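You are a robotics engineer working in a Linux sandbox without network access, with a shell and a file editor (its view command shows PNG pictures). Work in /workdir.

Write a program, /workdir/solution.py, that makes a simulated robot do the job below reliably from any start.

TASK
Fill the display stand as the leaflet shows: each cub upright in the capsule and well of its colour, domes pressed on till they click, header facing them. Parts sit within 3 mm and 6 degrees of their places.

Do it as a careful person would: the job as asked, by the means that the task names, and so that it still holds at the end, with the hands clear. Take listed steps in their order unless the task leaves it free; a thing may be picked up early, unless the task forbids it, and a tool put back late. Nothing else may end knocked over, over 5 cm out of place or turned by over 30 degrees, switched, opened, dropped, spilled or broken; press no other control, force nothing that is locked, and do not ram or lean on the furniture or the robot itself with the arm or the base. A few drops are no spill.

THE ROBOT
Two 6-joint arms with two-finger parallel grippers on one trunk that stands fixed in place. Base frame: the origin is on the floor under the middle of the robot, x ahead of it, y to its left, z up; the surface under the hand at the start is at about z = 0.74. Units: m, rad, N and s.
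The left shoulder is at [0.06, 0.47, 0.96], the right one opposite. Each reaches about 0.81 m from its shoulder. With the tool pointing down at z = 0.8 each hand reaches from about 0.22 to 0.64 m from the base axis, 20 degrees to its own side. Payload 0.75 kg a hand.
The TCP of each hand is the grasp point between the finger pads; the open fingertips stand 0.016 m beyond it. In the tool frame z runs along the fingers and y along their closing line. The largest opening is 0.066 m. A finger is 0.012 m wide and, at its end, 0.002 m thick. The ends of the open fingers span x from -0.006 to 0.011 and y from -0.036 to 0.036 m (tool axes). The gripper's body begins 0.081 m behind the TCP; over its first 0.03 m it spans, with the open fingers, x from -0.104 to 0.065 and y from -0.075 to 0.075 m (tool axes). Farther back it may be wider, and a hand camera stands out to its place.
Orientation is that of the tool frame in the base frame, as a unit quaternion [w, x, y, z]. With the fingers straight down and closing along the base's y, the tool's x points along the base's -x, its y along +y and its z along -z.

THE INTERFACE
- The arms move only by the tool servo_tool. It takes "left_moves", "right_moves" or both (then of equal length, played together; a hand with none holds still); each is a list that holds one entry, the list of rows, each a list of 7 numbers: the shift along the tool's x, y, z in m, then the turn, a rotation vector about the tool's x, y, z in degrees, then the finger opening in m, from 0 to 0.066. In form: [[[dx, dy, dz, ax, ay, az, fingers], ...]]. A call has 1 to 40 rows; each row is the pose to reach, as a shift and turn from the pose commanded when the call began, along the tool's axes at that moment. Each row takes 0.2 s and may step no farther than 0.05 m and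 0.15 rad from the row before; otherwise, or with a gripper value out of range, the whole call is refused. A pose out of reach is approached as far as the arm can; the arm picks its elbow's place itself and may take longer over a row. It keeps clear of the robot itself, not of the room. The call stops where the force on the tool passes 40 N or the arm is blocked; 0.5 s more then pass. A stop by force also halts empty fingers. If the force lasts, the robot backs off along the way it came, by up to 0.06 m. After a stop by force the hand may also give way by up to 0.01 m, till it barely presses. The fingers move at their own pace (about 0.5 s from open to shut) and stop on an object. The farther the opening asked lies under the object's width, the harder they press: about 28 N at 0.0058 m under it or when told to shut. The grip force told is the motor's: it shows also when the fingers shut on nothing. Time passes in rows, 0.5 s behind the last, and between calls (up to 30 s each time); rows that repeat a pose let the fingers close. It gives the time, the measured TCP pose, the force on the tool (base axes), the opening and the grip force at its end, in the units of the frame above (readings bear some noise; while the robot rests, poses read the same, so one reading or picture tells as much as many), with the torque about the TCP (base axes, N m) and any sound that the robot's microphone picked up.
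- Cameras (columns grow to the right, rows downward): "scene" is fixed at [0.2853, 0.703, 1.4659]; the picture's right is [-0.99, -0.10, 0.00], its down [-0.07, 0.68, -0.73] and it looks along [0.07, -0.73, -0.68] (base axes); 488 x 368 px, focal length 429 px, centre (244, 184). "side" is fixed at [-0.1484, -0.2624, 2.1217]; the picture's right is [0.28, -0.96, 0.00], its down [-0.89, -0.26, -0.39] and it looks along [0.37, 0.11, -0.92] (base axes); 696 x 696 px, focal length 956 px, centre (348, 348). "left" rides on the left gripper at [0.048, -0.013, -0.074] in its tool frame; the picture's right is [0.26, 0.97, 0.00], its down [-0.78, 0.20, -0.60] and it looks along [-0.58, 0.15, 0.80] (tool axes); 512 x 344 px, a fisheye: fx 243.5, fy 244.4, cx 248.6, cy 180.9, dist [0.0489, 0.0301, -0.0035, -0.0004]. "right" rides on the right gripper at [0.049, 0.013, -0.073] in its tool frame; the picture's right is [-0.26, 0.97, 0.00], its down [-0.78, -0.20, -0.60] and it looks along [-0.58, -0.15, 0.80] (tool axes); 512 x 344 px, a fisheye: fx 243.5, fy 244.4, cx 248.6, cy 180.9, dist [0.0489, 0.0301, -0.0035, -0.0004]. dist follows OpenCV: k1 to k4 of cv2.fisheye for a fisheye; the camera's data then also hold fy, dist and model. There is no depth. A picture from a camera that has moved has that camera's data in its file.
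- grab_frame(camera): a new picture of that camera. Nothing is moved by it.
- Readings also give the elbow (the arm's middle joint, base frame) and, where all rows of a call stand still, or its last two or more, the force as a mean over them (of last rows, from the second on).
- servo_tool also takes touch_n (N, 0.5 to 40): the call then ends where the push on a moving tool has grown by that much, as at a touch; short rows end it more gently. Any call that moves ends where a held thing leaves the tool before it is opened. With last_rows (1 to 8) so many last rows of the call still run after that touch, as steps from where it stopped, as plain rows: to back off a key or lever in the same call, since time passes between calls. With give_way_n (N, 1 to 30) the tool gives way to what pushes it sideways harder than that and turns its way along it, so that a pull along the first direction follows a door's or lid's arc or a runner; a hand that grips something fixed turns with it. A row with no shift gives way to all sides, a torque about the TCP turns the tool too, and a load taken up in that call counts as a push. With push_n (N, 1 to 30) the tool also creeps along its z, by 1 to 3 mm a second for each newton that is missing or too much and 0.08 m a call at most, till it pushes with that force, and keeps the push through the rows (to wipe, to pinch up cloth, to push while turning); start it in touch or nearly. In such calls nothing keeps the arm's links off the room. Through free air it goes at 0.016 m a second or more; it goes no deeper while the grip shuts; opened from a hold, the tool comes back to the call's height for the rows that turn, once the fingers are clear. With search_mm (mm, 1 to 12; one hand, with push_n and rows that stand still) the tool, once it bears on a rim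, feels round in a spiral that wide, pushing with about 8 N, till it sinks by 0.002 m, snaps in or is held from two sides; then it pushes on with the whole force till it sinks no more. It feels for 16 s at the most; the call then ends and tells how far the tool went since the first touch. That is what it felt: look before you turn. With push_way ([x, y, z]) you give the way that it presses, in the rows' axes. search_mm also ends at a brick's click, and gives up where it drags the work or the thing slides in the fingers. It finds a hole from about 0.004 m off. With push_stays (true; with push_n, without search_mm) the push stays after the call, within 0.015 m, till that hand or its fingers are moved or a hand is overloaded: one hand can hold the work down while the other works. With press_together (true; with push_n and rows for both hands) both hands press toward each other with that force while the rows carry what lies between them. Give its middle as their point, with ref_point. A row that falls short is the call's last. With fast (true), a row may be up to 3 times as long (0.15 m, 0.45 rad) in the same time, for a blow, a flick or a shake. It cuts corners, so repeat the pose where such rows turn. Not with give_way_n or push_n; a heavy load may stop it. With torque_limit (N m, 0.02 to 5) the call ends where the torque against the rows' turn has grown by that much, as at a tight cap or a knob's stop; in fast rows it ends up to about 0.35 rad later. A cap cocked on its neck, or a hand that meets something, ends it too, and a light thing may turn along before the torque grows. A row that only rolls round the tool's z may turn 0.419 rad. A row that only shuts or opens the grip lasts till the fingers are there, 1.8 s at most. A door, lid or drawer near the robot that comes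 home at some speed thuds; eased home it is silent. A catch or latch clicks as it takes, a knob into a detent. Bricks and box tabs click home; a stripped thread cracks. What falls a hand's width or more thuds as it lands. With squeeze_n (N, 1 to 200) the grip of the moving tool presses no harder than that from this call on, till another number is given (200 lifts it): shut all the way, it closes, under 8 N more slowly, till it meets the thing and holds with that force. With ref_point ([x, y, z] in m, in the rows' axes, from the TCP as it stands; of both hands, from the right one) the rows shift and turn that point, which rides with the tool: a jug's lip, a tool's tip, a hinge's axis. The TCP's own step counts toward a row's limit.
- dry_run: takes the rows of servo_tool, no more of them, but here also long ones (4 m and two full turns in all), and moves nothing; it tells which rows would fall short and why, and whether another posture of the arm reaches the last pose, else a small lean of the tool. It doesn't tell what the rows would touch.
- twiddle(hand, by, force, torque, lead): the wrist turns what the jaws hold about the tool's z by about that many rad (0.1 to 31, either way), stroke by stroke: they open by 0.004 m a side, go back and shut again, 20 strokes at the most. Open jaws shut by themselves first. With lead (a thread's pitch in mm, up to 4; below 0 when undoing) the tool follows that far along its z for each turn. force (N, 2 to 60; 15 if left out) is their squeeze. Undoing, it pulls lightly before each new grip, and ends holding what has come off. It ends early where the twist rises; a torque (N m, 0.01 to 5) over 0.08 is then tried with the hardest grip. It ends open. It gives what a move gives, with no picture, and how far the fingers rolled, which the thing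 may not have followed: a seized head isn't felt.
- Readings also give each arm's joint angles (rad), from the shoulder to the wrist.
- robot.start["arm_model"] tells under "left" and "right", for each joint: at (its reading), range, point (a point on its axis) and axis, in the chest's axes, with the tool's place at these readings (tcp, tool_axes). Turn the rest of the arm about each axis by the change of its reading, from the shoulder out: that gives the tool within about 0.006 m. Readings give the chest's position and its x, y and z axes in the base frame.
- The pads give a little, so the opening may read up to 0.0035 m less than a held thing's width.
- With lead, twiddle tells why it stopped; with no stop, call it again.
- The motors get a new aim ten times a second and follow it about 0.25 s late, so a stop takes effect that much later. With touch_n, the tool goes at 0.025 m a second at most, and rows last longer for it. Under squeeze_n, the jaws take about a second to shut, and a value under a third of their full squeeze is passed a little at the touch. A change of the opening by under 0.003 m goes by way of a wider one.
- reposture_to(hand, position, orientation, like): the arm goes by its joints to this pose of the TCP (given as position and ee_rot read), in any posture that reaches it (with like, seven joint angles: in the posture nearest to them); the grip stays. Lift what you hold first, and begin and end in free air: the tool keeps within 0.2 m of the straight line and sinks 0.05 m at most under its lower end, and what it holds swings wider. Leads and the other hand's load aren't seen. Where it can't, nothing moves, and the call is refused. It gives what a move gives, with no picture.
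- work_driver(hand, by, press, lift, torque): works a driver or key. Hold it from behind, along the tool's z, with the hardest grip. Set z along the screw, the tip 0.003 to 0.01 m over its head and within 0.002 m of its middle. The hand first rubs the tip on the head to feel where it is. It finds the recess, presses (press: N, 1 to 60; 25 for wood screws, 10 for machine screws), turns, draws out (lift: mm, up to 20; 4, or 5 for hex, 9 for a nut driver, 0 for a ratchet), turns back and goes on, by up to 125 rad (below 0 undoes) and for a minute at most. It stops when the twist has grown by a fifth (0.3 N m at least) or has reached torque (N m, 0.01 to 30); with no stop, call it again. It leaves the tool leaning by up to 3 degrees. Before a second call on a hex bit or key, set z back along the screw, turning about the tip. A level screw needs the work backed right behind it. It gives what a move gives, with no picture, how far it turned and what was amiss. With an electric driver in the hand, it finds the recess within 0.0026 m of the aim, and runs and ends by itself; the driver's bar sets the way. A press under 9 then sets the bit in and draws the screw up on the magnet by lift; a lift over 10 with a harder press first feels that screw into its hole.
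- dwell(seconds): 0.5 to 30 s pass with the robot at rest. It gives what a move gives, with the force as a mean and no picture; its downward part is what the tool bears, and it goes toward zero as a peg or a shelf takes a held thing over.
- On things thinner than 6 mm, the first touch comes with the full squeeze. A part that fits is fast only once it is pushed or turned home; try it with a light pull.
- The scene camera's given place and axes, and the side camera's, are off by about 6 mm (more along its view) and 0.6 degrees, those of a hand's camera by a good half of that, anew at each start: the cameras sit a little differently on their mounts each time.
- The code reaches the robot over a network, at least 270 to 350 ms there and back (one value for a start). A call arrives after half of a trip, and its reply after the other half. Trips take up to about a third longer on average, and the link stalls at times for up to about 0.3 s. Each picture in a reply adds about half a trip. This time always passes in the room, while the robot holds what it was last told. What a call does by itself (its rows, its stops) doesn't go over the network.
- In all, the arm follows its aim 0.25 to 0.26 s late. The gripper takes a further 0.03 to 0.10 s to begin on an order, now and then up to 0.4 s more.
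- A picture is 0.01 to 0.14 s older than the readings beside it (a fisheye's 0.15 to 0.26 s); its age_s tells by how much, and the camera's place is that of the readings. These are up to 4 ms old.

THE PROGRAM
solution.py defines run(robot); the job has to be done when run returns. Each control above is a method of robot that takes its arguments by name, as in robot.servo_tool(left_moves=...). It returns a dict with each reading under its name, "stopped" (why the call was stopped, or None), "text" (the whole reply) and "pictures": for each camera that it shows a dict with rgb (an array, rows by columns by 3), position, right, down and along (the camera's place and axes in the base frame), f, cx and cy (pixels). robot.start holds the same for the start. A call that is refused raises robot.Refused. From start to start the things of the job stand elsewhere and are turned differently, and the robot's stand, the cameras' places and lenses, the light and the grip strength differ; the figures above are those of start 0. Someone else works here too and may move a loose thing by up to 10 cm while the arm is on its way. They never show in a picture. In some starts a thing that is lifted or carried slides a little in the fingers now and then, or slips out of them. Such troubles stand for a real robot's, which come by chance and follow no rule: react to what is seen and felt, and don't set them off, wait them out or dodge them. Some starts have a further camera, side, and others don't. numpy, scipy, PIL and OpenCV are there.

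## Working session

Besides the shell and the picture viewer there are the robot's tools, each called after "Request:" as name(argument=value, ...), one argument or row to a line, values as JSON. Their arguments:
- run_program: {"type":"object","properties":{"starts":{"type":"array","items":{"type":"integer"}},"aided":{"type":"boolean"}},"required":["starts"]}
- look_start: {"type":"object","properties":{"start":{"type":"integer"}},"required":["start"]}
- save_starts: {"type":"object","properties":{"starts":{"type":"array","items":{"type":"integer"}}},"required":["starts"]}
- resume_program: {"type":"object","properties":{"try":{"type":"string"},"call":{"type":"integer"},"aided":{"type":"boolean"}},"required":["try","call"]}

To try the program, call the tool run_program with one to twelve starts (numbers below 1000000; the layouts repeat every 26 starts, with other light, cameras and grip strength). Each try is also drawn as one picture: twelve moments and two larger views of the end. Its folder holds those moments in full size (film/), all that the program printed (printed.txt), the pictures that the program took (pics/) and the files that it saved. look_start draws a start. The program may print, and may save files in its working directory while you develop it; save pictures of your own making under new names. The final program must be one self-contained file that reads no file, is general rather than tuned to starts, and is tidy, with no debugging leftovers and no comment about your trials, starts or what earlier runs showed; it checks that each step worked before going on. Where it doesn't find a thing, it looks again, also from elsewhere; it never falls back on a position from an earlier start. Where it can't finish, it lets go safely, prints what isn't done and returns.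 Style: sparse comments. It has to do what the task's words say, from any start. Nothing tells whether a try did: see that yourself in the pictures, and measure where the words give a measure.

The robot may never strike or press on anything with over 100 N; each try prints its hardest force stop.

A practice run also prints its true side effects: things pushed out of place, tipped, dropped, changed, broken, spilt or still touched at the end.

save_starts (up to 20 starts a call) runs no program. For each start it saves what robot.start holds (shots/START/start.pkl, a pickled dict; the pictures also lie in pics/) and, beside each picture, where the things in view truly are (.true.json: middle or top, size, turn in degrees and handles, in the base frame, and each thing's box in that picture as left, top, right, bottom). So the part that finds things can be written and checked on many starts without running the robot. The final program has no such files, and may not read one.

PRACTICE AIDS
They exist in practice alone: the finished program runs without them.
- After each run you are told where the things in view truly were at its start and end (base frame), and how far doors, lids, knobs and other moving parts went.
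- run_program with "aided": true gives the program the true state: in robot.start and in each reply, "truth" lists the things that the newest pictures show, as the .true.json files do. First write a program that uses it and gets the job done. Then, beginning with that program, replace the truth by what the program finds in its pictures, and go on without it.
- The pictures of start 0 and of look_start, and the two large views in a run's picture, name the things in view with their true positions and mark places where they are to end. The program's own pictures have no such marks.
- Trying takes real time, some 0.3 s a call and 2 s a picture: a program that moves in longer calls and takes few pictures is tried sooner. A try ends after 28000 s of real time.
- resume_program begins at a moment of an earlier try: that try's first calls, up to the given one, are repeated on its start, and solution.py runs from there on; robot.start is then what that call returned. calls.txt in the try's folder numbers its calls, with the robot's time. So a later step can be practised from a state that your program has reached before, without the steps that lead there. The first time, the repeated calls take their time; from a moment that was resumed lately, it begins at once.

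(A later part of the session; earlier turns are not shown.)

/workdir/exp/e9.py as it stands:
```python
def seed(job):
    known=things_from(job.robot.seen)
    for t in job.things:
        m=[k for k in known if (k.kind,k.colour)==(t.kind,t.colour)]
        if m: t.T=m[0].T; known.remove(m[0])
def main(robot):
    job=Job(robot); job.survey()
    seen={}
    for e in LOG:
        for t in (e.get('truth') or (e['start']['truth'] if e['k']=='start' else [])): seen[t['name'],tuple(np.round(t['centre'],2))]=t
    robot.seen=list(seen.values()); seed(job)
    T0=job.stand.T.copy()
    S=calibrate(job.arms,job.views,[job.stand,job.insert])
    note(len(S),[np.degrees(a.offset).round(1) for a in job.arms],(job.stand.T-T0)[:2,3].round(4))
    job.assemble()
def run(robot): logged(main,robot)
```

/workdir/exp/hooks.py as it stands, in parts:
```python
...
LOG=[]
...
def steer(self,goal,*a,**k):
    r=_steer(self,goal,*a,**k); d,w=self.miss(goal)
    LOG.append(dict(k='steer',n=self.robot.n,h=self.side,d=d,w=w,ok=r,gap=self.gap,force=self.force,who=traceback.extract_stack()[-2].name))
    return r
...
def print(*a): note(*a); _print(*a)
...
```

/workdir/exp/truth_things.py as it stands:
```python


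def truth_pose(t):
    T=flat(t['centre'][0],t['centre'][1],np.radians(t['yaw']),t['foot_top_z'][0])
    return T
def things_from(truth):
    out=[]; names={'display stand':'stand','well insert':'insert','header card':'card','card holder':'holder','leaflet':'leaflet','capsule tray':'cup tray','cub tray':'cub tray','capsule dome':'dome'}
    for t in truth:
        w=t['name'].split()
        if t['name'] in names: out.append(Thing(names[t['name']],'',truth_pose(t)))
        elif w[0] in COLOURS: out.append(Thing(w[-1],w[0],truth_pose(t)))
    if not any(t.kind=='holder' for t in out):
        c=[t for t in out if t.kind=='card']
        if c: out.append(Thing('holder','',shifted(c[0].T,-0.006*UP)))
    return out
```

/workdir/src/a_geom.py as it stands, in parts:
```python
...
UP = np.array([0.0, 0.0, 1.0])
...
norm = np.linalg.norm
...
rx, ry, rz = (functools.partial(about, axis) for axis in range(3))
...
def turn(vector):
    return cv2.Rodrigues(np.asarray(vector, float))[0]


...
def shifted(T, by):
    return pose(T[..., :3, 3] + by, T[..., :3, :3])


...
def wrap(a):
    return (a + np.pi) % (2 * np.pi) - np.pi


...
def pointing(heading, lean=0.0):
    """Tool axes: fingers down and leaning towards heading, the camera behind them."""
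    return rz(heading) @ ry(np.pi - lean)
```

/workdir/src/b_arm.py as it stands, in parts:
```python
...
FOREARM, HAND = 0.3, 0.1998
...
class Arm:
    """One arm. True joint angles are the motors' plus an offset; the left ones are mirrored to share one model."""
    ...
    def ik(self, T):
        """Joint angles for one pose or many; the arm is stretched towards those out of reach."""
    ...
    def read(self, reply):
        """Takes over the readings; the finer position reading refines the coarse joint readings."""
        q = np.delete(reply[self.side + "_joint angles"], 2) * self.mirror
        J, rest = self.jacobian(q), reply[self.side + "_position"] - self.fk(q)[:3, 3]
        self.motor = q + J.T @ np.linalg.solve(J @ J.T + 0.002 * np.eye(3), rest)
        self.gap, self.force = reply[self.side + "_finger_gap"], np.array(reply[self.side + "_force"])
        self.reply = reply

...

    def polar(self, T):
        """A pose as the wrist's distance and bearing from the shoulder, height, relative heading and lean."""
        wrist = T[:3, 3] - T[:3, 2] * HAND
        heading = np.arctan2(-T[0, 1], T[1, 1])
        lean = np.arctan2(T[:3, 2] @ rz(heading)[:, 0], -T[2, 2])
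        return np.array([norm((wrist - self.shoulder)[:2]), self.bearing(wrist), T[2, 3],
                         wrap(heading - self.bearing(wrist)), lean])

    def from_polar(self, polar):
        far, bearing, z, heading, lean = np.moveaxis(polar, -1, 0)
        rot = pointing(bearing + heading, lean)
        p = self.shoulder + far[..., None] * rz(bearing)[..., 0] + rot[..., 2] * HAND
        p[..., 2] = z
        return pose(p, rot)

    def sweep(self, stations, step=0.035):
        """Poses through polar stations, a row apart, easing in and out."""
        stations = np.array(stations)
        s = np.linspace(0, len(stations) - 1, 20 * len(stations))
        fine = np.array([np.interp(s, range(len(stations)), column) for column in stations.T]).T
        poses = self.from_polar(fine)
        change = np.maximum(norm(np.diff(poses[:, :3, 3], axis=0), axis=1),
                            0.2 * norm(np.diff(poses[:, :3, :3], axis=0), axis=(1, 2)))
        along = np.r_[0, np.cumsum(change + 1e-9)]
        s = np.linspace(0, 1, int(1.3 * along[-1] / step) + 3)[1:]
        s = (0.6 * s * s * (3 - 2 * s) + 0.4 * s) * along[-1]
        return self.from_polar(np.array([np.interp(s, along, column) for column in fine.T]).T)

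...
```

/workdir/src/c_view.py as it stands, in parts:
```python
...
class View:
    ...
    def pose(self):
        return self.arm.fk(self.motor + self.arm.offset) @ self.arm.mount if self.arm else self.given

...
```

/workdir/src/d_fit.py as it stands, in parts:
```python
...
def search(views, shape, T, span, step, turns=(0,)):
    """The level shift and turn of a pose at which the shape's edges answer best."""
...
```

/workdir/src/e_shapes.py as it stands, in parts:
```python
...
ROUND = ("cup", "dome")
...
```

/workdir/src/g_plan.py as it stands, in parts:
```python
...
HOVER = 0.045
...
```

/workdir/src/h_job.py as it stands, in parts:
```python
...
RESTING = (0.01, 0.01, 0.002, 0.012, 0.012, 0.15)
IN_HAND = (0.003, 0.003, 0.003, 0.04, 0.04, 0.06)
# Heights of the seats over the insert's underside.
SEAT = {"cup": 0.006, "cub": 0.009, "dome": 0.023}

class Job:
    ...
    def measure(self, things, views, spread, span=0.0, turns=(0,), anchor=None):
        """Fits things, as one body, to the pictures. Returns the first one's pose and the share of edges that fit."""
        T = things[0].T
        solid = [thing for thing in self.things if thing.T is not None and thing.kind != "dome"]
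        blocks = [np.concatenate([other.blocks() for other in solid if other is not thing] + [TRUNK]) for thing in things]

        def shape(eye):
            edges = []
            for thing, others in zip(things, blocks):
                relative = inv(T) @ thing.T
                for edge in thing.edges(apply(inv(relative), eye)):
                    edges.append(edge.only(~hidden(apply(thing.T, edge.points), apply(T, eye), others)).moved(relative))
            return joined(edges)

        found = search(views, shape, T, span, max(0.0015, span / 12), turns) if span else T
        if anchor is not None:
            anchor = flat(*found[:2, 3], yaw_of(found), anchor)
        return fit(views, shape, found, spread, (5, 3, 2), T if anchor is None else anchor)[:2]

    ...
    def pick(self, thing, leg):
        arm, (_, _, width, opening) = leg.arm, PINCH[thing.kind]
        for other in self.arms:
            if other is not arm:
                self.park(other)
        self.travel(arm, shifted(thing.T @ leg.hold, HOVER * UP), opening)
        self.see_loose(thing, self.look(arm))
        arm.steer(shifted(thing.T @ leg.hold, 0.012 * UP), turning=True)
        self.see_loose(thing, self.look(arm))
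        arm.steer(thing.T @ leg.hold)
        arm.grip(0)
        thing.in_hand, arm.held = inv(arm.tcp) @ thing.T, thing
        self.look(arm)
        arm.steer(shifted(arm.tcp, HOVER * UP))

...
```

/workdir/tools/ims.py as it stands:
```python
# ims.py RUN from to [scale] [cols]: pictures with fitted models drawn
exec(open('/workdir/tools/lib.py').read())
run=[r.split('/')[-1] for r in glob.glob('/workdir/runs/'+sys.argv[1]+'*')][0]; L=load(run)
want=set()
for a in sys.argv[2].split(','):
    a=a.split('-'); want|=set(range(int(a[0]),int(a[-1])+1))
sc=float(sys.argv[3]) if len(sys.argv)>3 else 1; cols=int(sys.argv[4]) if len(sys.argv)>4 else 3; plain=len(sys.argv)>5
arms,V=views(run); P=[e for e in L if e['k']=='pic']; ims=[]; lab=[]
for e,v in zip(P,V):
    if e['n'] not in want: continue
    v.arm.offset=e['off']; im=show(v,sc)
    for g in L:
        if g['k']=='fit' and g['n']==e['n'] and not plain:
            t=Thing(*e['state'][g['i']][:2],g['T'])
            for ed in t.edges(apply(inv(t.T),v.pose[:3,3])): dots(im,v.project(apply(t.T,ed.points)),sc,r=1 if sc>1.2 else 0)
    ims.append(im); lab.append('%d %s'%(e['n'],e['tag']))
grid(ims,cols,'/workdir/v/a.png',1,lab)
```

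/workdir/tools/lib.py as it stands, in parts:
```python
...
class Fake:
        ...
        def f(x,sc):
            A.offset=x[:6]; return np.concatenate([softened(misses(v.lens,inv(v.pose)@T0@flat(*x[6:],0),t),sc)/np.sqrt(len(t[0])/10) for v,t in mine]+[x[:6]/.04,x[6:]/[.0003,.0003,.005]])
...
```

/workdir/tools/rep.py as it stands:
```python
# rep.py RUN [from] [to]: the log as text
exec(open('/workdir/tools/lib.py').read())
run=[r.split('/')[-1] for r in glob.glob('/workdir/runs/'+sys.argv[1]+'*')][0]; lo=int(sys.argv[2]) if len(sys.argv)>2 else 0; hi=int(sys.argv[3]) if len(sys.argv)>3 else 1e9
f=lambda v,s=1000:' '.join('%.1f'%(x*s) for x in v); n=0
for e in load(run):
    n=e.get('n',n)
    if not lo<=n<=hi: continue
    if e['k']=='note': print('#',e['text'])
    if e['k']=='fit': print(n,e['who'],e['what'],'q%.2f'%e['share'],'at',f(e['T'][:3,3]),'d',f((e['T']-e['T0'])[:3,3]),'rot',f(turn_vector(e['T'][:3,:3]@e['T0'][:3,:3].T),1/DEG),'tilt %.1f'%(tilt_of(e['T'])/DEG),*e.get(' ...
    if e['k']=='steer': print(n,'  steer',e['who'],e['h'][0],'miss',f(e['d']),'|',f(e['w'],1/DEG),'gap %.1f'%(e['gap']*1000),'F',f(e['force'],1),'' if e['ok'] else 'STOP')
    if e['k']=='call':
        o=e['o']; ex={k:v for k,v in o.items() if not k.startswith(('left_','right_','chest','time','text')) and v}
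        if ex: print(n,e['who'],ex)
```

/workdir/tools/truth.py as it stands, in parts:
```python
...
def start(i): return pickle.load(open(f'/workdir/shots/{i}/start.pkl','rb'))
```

```bash
cd /workdir; export OMP_NUM_THREADS=1; sed -i "s/if not k.startswith(('left_','right_','chest','time','text')) and v}/if not k.startswith(('left_','right_','chest','time','text')) and v and 'joints allow' not in k}/" tools/rep.py; python tools/rep.py 015 131 250; python tools/ims.py 015 42,67,76,128,137,140,191,193,196,203,205,208 1 4
```

```text
133 see_held pink cub q0.80 at 404.0 13.9 803.9 d -0.4 -0.6 1.9 rot -1.6 0.3 -0.5 tilt 1.6
133 see_display stand q0.52 at 413.4 -51.0 734.9 d -0.1 2.7 -1.7 rot -1.3 -4.1 0.5 tilt 3.4
134   steer put l miss 2.0 -0.7 -0.0 | 0.2 0.6 0.5 gap 19.2 F 1.8 -0.8 3.2 
135 see_held pink cub q0.83 at 392.9 14.5 763.5 d -0.7 -2.1 1.7 rot -3.4 0.8 -1.1 tilt 5.5
135 see_display stand q0.50 at 412.7 -50.7 736.2 d -0.7 0.3 1.3 rot 0.0 -1.5 -1.0 tilt 4.9
136   steer put l miss 0.8 1.8 -4.9 | 4.1 -1.7 0.4 gap 19.2 F -1.1 2.3 10.0 
137 see_held pink cub q0.91 at 394.8 13.3 755.8 d 0.8 0.4 -0.2 rot 0.3 -1.2 1.0 tilt 6.5
137 see_display stand q0.42 at 411.4 -50.6 737.3 d -1.3 0.2 1.1 rot -0.4 1.9 -1.6 tilt 3.3
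140   steer put l miss 0.8 -0.8 7.8 | -2.0 -1.7 0.4 gap 27.2 F -0.1 0.9 -6.8 
144 see_loose blue cub q1.00 at 232.4 112.8 736.6 d 7.4 -1.2 -3.4 rot 0.1 0.0 0.6 tilt 0.1
145   steer pick r miss 0.8 2.4 2.9 | 0.1 0.1 0.1 gap 42.1 F -6.8 -15.2 3.2 
146 see_loose blue cub q1.00 at 232.1 112.4 737.8 d -0.3 -0.4 1.2 rot 0.1 0.2 -0.5 tilt 0.3
147   steer pick r miss -0.2 0.2 0.3 | 0.1 0.4 -0.7 gap 42.1 F -7.6 -14.5 4.0 
150   steer pick r miss 1.9 3.2 6.9 | 0.9 -0.5 -0.3 gap 19.4 F 3.5 7.8 -5.3 
151 see_held blue cub q1.00 at 229.4 108.3 776.0 d -0.5 -0.2 0.4 rot -0.1 0.4 -0.3 tilt 1.4
153 see_held blue cub q0.88 at 402.1 -73.2 811.3 d 0.2 -0.3 0.7 rot -0.4 -0.4 0.2 tilt 4.3
153 see_display stand q0.56 at 411.1 -52.3 739.4 d -0.3 -1.8 2.1 rot 3.0 1.8 2.3 tilt 1.8
154   steer put r miss 5.3 3.3 14.6 | 0.0 -0.2 -0.1 gap 19.4 F -3.5 -2.1 3.5 
155 see_held blue cub q0.89 at 393.5 -58.0 751.4 d -0.7 -0.6 -2.1 rot -1.1 0.7 -0.9 tilt 0.3
155 see_display stand q0.51 at 410.8 -52.7 739.4 d -0.3 -0.4 -0.0 rot -0.7 -0.3 -0.1 tilt 1.5
156   steer put r miss -0.7 -1.9 -0.7 | 0.3 -1.4 0.3 gap 19.4 F -12.5 -9.9 3.2 
157 see_held blue cub q0.85 at 399.2 -52.4 756.5 d 0.2 -0.4 -0.3 rot -0.3 0.1 0.5 tilt 0.2
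157 see_display stand q0.51 at 411.0 -52.3 739.1 d 0.2 0.4 -0.3 rot 0.3 -0.0 -0.0 tilt 1.7
160   steer put r miss 2.6 1.6 2.8 | 0.4 -0.7 0.7 gap 27.4 F 13.1 9.2 -4.6 
164 see_loose yellow cub q0.87 at 341.4 222.5 743.5 d 3.4 4.5 -0.5 rot 0.3 0.1 -1.8 tilt 0.3
165   steer pick l miss 1.3 2.0 1.9 | -0.3 -0.6 -0.4 gap 42.3 F -7.1 7.6 3.9 
166 see_loose yellow cub q0.87 at 341.5 223.4 743.1 d 0.1 0.9 -0.4 rot -0.3 -0.2 0.4 tilt 0.1
167   steer pick l miss 0.4 -2.9 0.8 | -0.1 -0.6 0.3 gap 42.3 F 1.1 -1.5 2.6 
170   steer pick l miss 0.1 0.4 -0.3 | -1.5 -0.9 -0.2 gap 19.2 F 0.0 1.4 -5.8 
171 see_held yellow cub q0.88 at 340.4 223.5 789.0 d -0.4 -0.5 0.6 rot -1.2 -3.1 -1.3 tilt 2.3
174 see_held yellow cub q0.81 at 391.5 -119.8 803.3 d -0.3 2.0 0.6 rot -0.7 -0.7 -0.3 tilt 2.8
174 see_display stand q0.76 at 410.6 -49.3 741.4 d -0.4 3.0 2.3 rot -0.7 0.5 0.9 tilt 0.9
175   steer put l miss 1.8 -1.6 3.2 | -1.3 -0.5 0.6 gap 18.7 F -10.2 15.2 3.6 
176 see_held yellow cub q0.95 at 404.3 -118.0 765.2 d 0.8 -1.9 -1.5 rot 0.3 0.6 0.2 tilt 2.0
176 see_display stand q0.54 at 411.8 -49.4 740.8 d 1.2 -0.1 -0.6 rot -0.4 0.7 -0.6 tilt 0.2
177   steer put l miss 0.2 1.6 -1.6 | -1.8 -0.1 -0.4 gap 18.6 F -3.9 5.6 3.7 
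178 see_held yellow cub q0.97 at 406.0 -120.0 759.1 d 0.1 -1.2 -0.3 rot -0.5 -0.3 -1.3 tilt 1.2
178 see_display stand q0.51 at 411.5 -50.7 741.5 d -0.3 -1.2 0.7 rot 0.2 0.3 0.4 tilt 0.2
181   steer put l miss 3.9 -4.6 8.8 | -0.9 -0.7 0.3 gap 26.9 F 7.3 -10.9 -5.0 
185 see_loose dome q0.70 at 434.1 -486.5 739.5 d 11.1 0.5 -0.5 rot 0.2 -0.2 -3.1 tilt 0.2
186   steer pick r miss -0.9 -2.5 -4.0 | 0.5 -0.6 -0.6 gap 64.2 F -0.9 -0.2 3.4 
187 see_loose dome q0.77 at 433.7 -487.4 741.2 d -0.5 -0.9 1.7 rot 0.1 0.1 9.0 tilt 0.2
188   steer pick r miss 0.6 0.4 1.1 | 0.9 -1.3 8.4 gap 64.2 F -3.8 1.6 5.0 
191   steer pick r miss 1.0 -1.3 2.9 | -0.5 -1.1 0.3 gap 47.8 F -1.7 -0.3 -6.4 
192 see_held dome q0.79 at 430.8 -486.3 783.7 d -1.4 -0.3 0.7 rot 1.5 -0.6 0.3 tilt 2.3
194 see_held dome q0.85 at 403.4 -8.9 826.2 d 0.1 -0.2 -0.3 rot 0.0 -0.4 0.3 tilt 2.3
194 see_display stand q0.50 at 409.9 -49.5 739.3 d -1.5 1.2 -2.2 rot 0.3 -1.0 -0.6 tilt 1.0
195   steer put r miss 0.4 0.3 -0.3 | -0.3 -0.2 0.5 gap 47.8 F -2.9 -6.0 3.1 
196 see_held dome q0.77 at 392.6 17.2 782.9 d 0.3 0.4 -0.1 rot 0.7 -0.4 0.4 tilt 1.8
196 see_display stand q0.36 at 409.4 -45.6 740.2 d -0.5 3.9 0.9 rot -1.3 1.3 -1.1 tilt 0.9
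197   steer put r miss -0.8 -0.2 -1.6 | -2.5 1.7 -0.9 gap 47.8 F -8.9 -12.0 5.8 
198 see_held dome q0.56 at 394.1 22.1 772.6 d -1.1 -0.8 0.0 rot 1.5 -2.1 0.5 tilt 4.5
198 see_display stand q0.38 at 408.7 -46.4 740.8 d -0.7 -0.9 0.6 rot -1.0 0.1 -1.4 tilt 1.8
201   steer put r miss 0.7 0.0 4.0 | 1.4 -1.1 -0.2 gap 55.7 F 1.8 1.5 -6.1 
204 see_loose dome q0.93 at 227.7 -265.9 738.5 d 10.7 -2.9 -1.5 rot 0.0 -0.0 -7.0 tilt 0.0
205   steer pick r miss 5.4 6.5 9.1 | 1.5 -1.0 0.1 gap 63.7 F -0.8 -1.7 3.1 
206 see_loose dome q0.77 at 227.0 -268.6 739.0 d -0.7 -2.7 0.6 rot -0.0 0.1 1.0 tilt 0.0
207   steer pick r miss 3.9 3.0 -2.5 | 2.1 -2.2 -0.0 gap 61.6 F -11.6 -14.3 20.4 
210   steer pick r miss -4.9 -5.8 -1.3 | 0.4 0.1 0.8 gap 48.8 F 0.3 -1.8 -6.9 
211 see_held dome q0.70 at 231.1 -263.1 788.2 d -0.8 -0.5 2.8 rot -0.3 -0.3 -1.2 tilt 0.7
213 see_held dome q0.74 at 411.2 -69.6 827.3 d -0.3 -0.6 -0.1 rot -0.0 0.2 0.5 tilt 3.3
213 see_display stand q0.43 at 411.9 -47.4 735.8 d 3.2 -1.0 -4.9 rot -0.4 1.6 2.6 tilt 3.1
214   steer put r miss 1.9 0.5 2.6 | -0.1 0.1 0.3 gap 47.4 F -8.9 -9.2 3.4 
215 see_held dome q0.85 at 400.1 -47.5 777.2 d 0.1 0.1 0.6 rot 0.1 -0.0 0.0 tilt 2.8
215 see_display stand q0.38 at 411.8 -46.3 734.2 d -0.1 1.0 -1.6 rot 1.4 -1.4 1.5 tilt 1.1
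216   steer put r miss -0.7 -2.3 -5.8 | 0.7 -0.9 1.6 gap 47.6 F -6.8 -5.6 8.4 
217 see_held dome q0.87 at 401.7 -44.5 770.9 d 0.1 0.4 -0.1 rot 0.0 -0.1 -0.5 tilt 2.1
217 see_display stand q0.40 at 412.1 -43.9 733.4 d 0.3 2.4 -0.9 rot 0.1 0.8 -1.5 tilt 1.7
220   steer put r miss 0.5 2.7 3.6 | 1.2 -1.2 -0.7 gap 55.3 F -0.4 -0.2 -6.3 
224 see_loose dome q0.95 at 524.1 -179.0 737.7 d 6.1 3.0 -2.3 rot 0.1 0.1 -7.7 tilt 0.1
225   steer pick r miss 6.1 3.7 9.7 | 0.5 -1.0 0.7 gap 63.6 F -15.3 -11.4 11.7 
226 see_loose dome q0.65 at 524.9 -179.1 739.6 d 0.8 -0.1 1.9 rot 0.0 0.1 -1.7 tilt 0.2
227   steer pick r miss 2.9 -1.0 -0.1 | 0.4 -0.9 -1.1 gap 63.6 F -18.8 -11.7 11.9 
230   steer pick r miss 1.1 3.8 10.1 | 1.4 -1.5 0.7 gap 47.5 F -0.6 0.5 -6.7 
231 see_held dome q0.30 at 521.7 -179.2 774.7 d -1.7 4.3 0.5 rot 0.2 0.3 0.5 tilt 2.3
234 see_held dome q0.75 at 414.2 -127.6 817.9 d -3.8 3.9 2.9 rot -0.2 -0.0 0.9 tilt 1.7
234 see_display stand q0.54 at 411.9 -53.0 738.2 d -0.2 -9.1 4.8 rot 3.5 -3.7 0.2 tilt 3.8
235   steer put r miss 0.9 2.0 -0.1 | 0.6 -0.1 -0.4 gap 47.5 F 1.5 1.2 3.9 
236 see_held dome q0.69 at 404.6 -125.9 776.1 d 0.1 -0.1 -1.2 rot -0.7 -0.3 -0.4 tilt 2.9
236 see_display stand q0.34 at 408.2 -54.1 737.3 d -3.7 -1.1 -0.9 rot -1.7 1.3 2.1 tilt 2.6
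237   steer put r miss 2.1 1.2 -0.4 | -0.3 1.7 1.7 gap 47.5 F 1.0 0.5 7.5 
238 see_held dome q0.45 at 402.9 -125.7 766.5 d -0.6 -0.2 -0.7 rot 0.6 -1.0 -0.0 tilt 4.1
238 see_display stand q0.38 at 408.4 -52.0 738.2 d 0.2 2.1 0.9 rot 1.8 2.6 -2.1 tilt 4.9
241   steer put r miss -1.6 -1.7 -0.3 | 1.1 -1.4 -0.3 gap 55.5 F -0.4 -0.9 -6.6 
```

View /workdir/v/a.png

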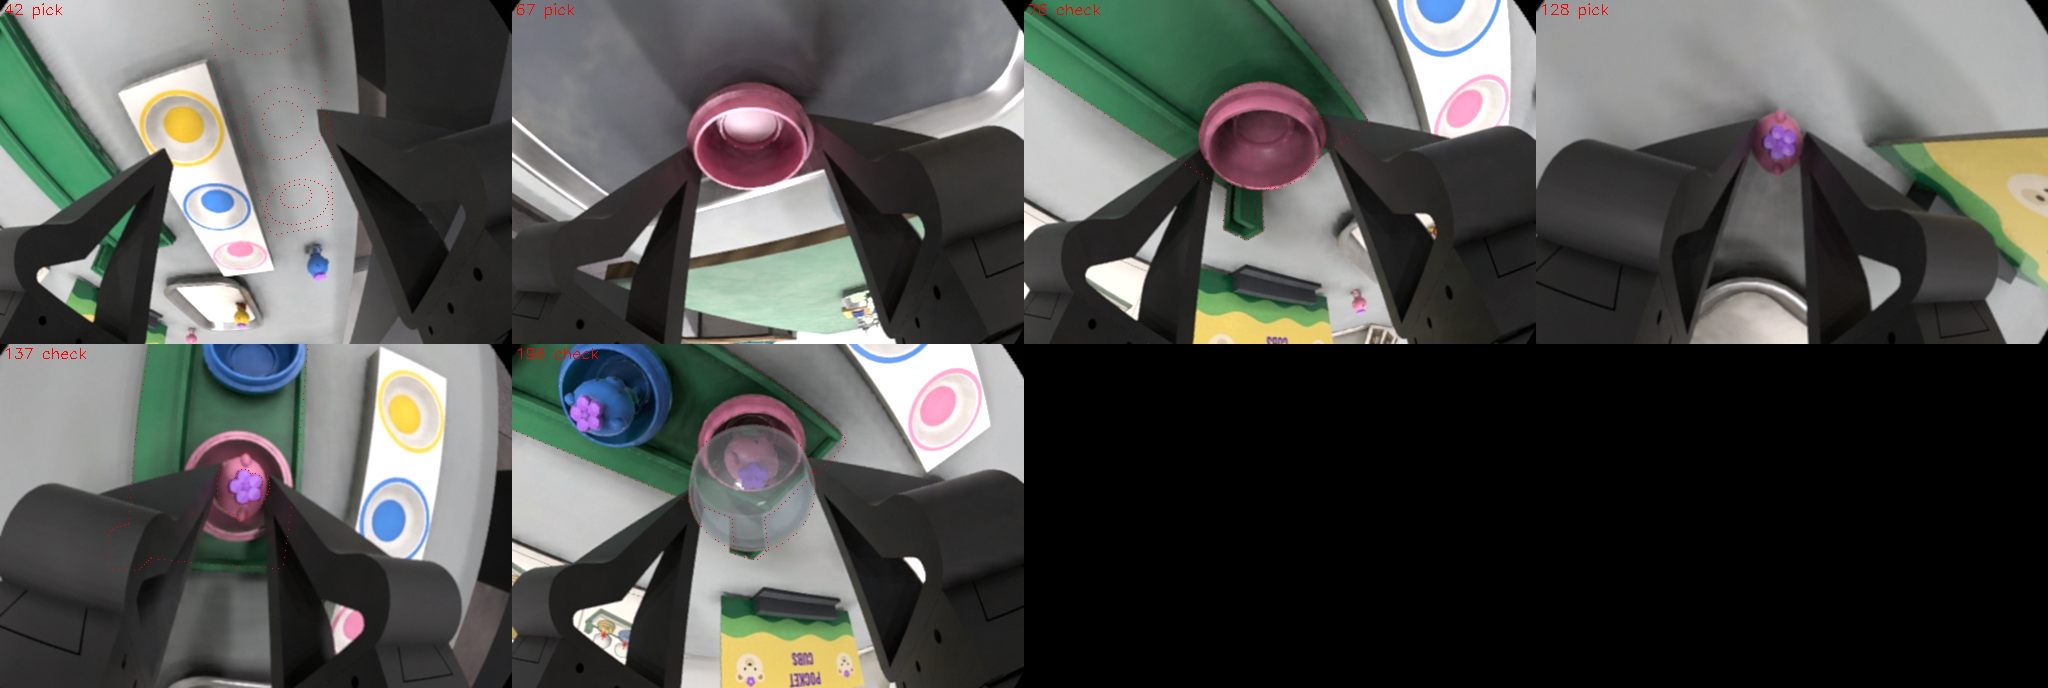

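```bash
cd /workdir; export OMP_NUM_THREADS=1; python - <<'EOF'
s=open('src/b_arm.py').read()
a=s.index('    def polar(self'); b=s.index('    def sweep(')
s=s[:a]+'''    def polar(self, T):
        """A pose as the wrist's distance and bearing from the shoulder, height, relative heading, lean and roll."""
        wrist = T[:3, 3] - T[:3, 2] * HAND
        heading, roll = np.arctan2(-T[0, 1], T[1, 1]), np.arcsin(T[2, 1])
        lean = np.arctan2(-T[2, 0], -T[2, 2])
        return np.array([norm((wrist - self.shoulder)[:2]), self.bearing(wrist), T[2, 3],
                         wrap(heading - self.bearing(wrist)), lean, roll])

    def from_polar(self, polar):
        far, bearing, z, heading, lean, roll = np.moveaxis(polar, -1, 0)
        rot = rz(bearing + heading) @ rx(roll) @ pointing(0.0, lean)
        p = self.shoulder + far[..., None] * rz(bearing)[..., 0] + rot[..., 2] * HAND
        p[..., 2] = z
        return pose(p, rot)

'''+s[b:]
open('src/b_arm.py','w').write(s)
s=open('src/h_job.py').read()
s=s.replace('''        found = search(''','''        if things[0].kind in ROUND:
            spread = (*spread[:5], 1e-4)
        found = search(''')
s=s.replace("IN_HAND = (0.003, 0.003, 0.003, 0.04, 0.04, 0.06)","IN_HAND = (0.003, 0.003, 0.003, 0.008, 0.008, 0.03)")
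s=s.replace('"cub": 0.009, "dome": 0.023','"cub": 0.010, "dome": 0.025')
s=s.replace("arm.steer(shifted(arm.tcp, HOVER * UP))","arm.steer(shifted(arm.tcp, HOVER * UP), turning=True)")
open('src/h_job.py','w').write(s)
s=open('exp/hooks.py').read()
s+='''_send=Arm.send
def send(self,*a,**k):
    before=self.motor; r=_send(self,*a,**k)
    LOG.append(dict(k='send',n=self.robot.n,h=self.side,c=self.ik(self.command),q=self.motor,q0=before,ok=r,who=[f.name for f in traceback.extract_stack()[:-1]][-3:]))
    return r
Arm.send=send
'''
open('exp/hooks.py','w').write(s)
EOF
python -c "
exec(open('/workdir/tools/lib.py').read())
A=Arm(Fake(start(0)),'left'); T=pose((.4,.1,.8),turn((.1,.2,.3))@pointing(.5,.3)); print(abs(A.from_polar(A.polar(T))-T).max())"
./build.sh exp/truth_things.py exp/hooks.py exp/e9.py
```

```text
2.498001805406602e-16
```

Request:
run_program(
  starts=[15,24,2],
  aided=true,
)

```text
start 15: the program ran to its end; ended at 459 s after 238 calls; force stops 1, the hardest at 40 N; side effects: none; picture: runs/016_start15/film.png
truly, at the start (base frame, m): display stand middle [0.406, 0.041, 0.759], turned -89.0 degrees; well insert middle [0.259, 0.063, 0.747], turned 118.0 degrees; header card middle [0.575, 0.321, 0.801], turned -103.0 degrees; pink capsule cup middle [0.311, -0.197, 0.755], turned 129.0 degrees; pink cub middle [0.441, 0.457, 0.758], turned -90.0 degrees; blue capsule cup middle [0.455, -0.273, 0.755], turned 92.0 degrees; blue cub middle [0.573, 0.036, 0.758], turned -129.0 degrees; yellow capsule cup middle [0.211, -0.224, 0.751], turned 96.0 degrees; yellow cub middle [0.474, 0.187, 0.758], turned 15.0 degrees; capsule dome middle [0.521, -0.096, 0.755], turned 26.0 degrees; capsule dome middle [0.384, -0.306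, 0.759], turned 13.0 degrees; capsule dome middle [0.337, -0.381, 0.755], turned 75.0 degrees; cub tray middle [0.37, 0.3, 0.748], turned -90.0 degrees; capsule tray middle [0.39, -0.25, 0.748], turned -90.0 degrees; card holder middle [0.573, 0.321, 0.752], turned -103.0 degrees; leaflet middle [0.721, 0.019, 0.873], turned -88.0 degrees
truly, at the end (base frame, m): display stand middle [0.402, 0.04, 0.759], turned -90.0 degrees; well insert middle [0.391, 0.04, 0.755], turned -90.0 degrees; header card middle [0.575, 0.321, 0.801], turned -103.0 degrees; pink capsule cup middle [0.544, 0.025, 0.751], turned -145.0 degrees; pink cub middle [0.39, 0.039, 0.775], turned 126.0 degrees; blue capsule cup middle [0.391, 0.04, 0.765], turned 7.0 degrees; blue cub middle [0.584, 0.046, 0.751], turned -128.0 degrees; yellow capsule cup middle [0.391, -0.028, 0.765], turned 56.0 degrees; yellow cub middle [0.391, -0.028, 0.776], turned -84.0 degrees; capsule dome middle [0.39, 0.105, 0.777], turned 11.0 degrees; capsule dome middle [0.391, 0.04, 0.787], turned 180.0 degrees; capsule dome middle [0.391, -0.028, 0.788], turned -92.0 degrees; capsule tray middle [0.421, -0.241, 0.748], turned -90.0 degrees; leaflet middle [0.721, 0.019, 0.873], turned -88.0 degrees; cub tray middle [0.37, 0.3, 0.748], turned -90.0 degrees; road wheel middle [0.355, 0.699, 0.751], turned -90.0 degrees
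calls 238 cpu 40 t 458.7

start 24: the program ran to its end; ended at 541 s after 276 calls; force stops 0; side effects: none; picture: runs/016_start24/film.png
truly, at the start (base frame, m): display stand middle [0.438, -0.004, 0.759], turned -88.0 degrees; well insert middle [0.302, 0.024, 0.747], turned -80.0 degrees; header card middle [0.638, 0.28, 0.801], turned -81.0 degrees; pink capsule cup middle [0.457, -0.198, 0.751], turned -26.0 degrees; pink cub middle [0.548, -0.026, 0.758], turned 146.0 degrees; blue capsule cup middle [0.329, -0.163, 0.751], turned 103.0 degrees; blue cub middle [0.297, 0.341, 0.758], turned -76.0 degrees; yellow capsule cup middle [0.297, -0.284, 0.751], turned 97.0 degrees; yellow cub middle [0.545, 0.115, 0.758], turned 142.0 degrees; capsule dome middle [0.376, -0.354, 0.759], turned -98.0 degrees; capsule dome middle [0.587, -0.109, 0.755], turned 154.0 degrees; capsule dome middle [0.49, -0.38, 0.759], turned -101.0 degrees; cub tray middle [0.394, 0.298, 0.748], turned -65.0 degrees; capsule tray middle [0.456, -0.326, 0.748], turned -98.0 degrees; card holder middle [0.637, 0.28, 0.752], turned -81.0 degrees
truly, at the end (base frame, m): display stand middle [0.438, -0.004, 0.759], turned -88.0 degrees; well insert middle [0.427, -0.004, 0.755], turned -88.0 degrees; header card middle [0.638, 0.28, 0.801], turned -81.0 degrees; pink capsule cup middle [0.425, 0.064, 0.765], turned -36.0 degrees; pink cub middle [0.425, 0.064, 0.776], turned -84.0 degrees; blue capsule cup middle [0.427, -0.004, 0.765], turned -133.0 degrees; blue cub middle [0.426, -0.003, 0.776], turned -87.0 degrees; yellow capsule cup middle [0.429, -0.071, 0.765], turned 31.0 degrees; yellow cub middle [0.427, -0.077, 0.777], turned -85.0 degrees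; capsule dome middle [0.425, 0.065, 0.788], turned 118.0 degrees; capsule dome middle [0.427, -0.004, 0.788], turned -168.0 degrees; capsule dome middle [0.429, -0.071, 0.788], turned 111.0 degrees; capsule tray middle [0.456, -0.326, 0.748], turned -98.0 degrees; leaflet middle [0.768, -0.07, 0.873], turned -82.0 degrees; road wheel middle [0.405, 0.649, 0.751], turned -90.0 degrees; cub tray middle [0.394, 0.298, 0.748], turned -65.0 degrees
calls 276 cpu 52 t 540.5

start 2: the program ran to its end; ended at 526 s after 257 calls; force stops 0; side effects: none; picture: runs/016_start2/film.png
truly, at the start (base frame, m): display stand middle [0.506, -0.041, 0.759], turned -80.0 degrees; well insert middle [0.351, -0.062, 0.747], turned -116.0 degrees; header card middle [0.57, 0.261, 0.801], turned -79.0 degrees; pink capsule cup middle [0.34, -0.464, 0.751], turned 71.0 degrees; pink cub middle [0.326, 0.082, 0.758], turned 153.0 degrees; blue capsule cup middle [0.438, -0.354, 0.755], turned 103.0 degrees; blue cub middle [0.419, 0.203, 0.762], turned -82.0 degrees; yellow capsule cup middle [0.278, -0.337, 0.751], turned -167.0 degrees; yellow cub middle [0.305, 0.198, 0.758], turned -46.0 degrees; capsule dome middle [0.282, -0.236, 0.755], turned -129.0 degrees; capsule dome middle [0.409, -0.265, 0.759], turned 113.0 degrees; capsule dome middle [0.527, -0.354, 0.759], turned -91.0 degrees; capsule tray middle [0.452, -0.315, 0.748], turned -91.0 degrees; cub tray middle [0.401, 0.22, 0.748], turned -87.0 degrees; leaflet middle [0.74, -0.115, 0.873], turned -101.0 degrees
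truly, at the end (base frame, m): display stand middle [0.506, -0.04, 0.759], turned -80.0 degrees; well insert middle [0.495, -0.041, 0.755], turned -80.0 degrees; header card middle [0.57, 0.261, 0.801], turned -79.0 degrees; pink capsule cup middle [0.483, 0.026, 0.765], turned 25.0 degrees; pink cub middle [0.482, 0.026, 0.776], turned -81.0 degrees; blue capsule cup middle [0.495, -0.041, 0.765], turned -101.0 degrees; blue cub middle [0.491, -0.042, 0.773], turned -87.0 degrees; yellow capsule cup middle [0.506, -0.108, 0.765], turned 114.0 degrees; yellow cub middle [0.505, -0.109, 0.776], turned -82.0 degrees; capsule dome middle [0.483, 0.025, 0.788], turned 121.0 degrees; capsule dome middle [0.502, -0.292, 0.759], turned 111.0 degrees; capsule dome middle [0.506, -0.108, 0.787], turned 19.0 degrees; capsule tray middle [0.454, -0.305, 0.748], turned -93.0 degrees; leaflet middle [0.74, -0.115, 0.873], turned -101.0 degrees; road wheel middle [0.405, 0.599, 0.751], turned -90.0 degrees; cub tray middle [0.401, 0.22, 0.748], turned -87.0 degrees
calls 257 cpu 47 t 525.4
```

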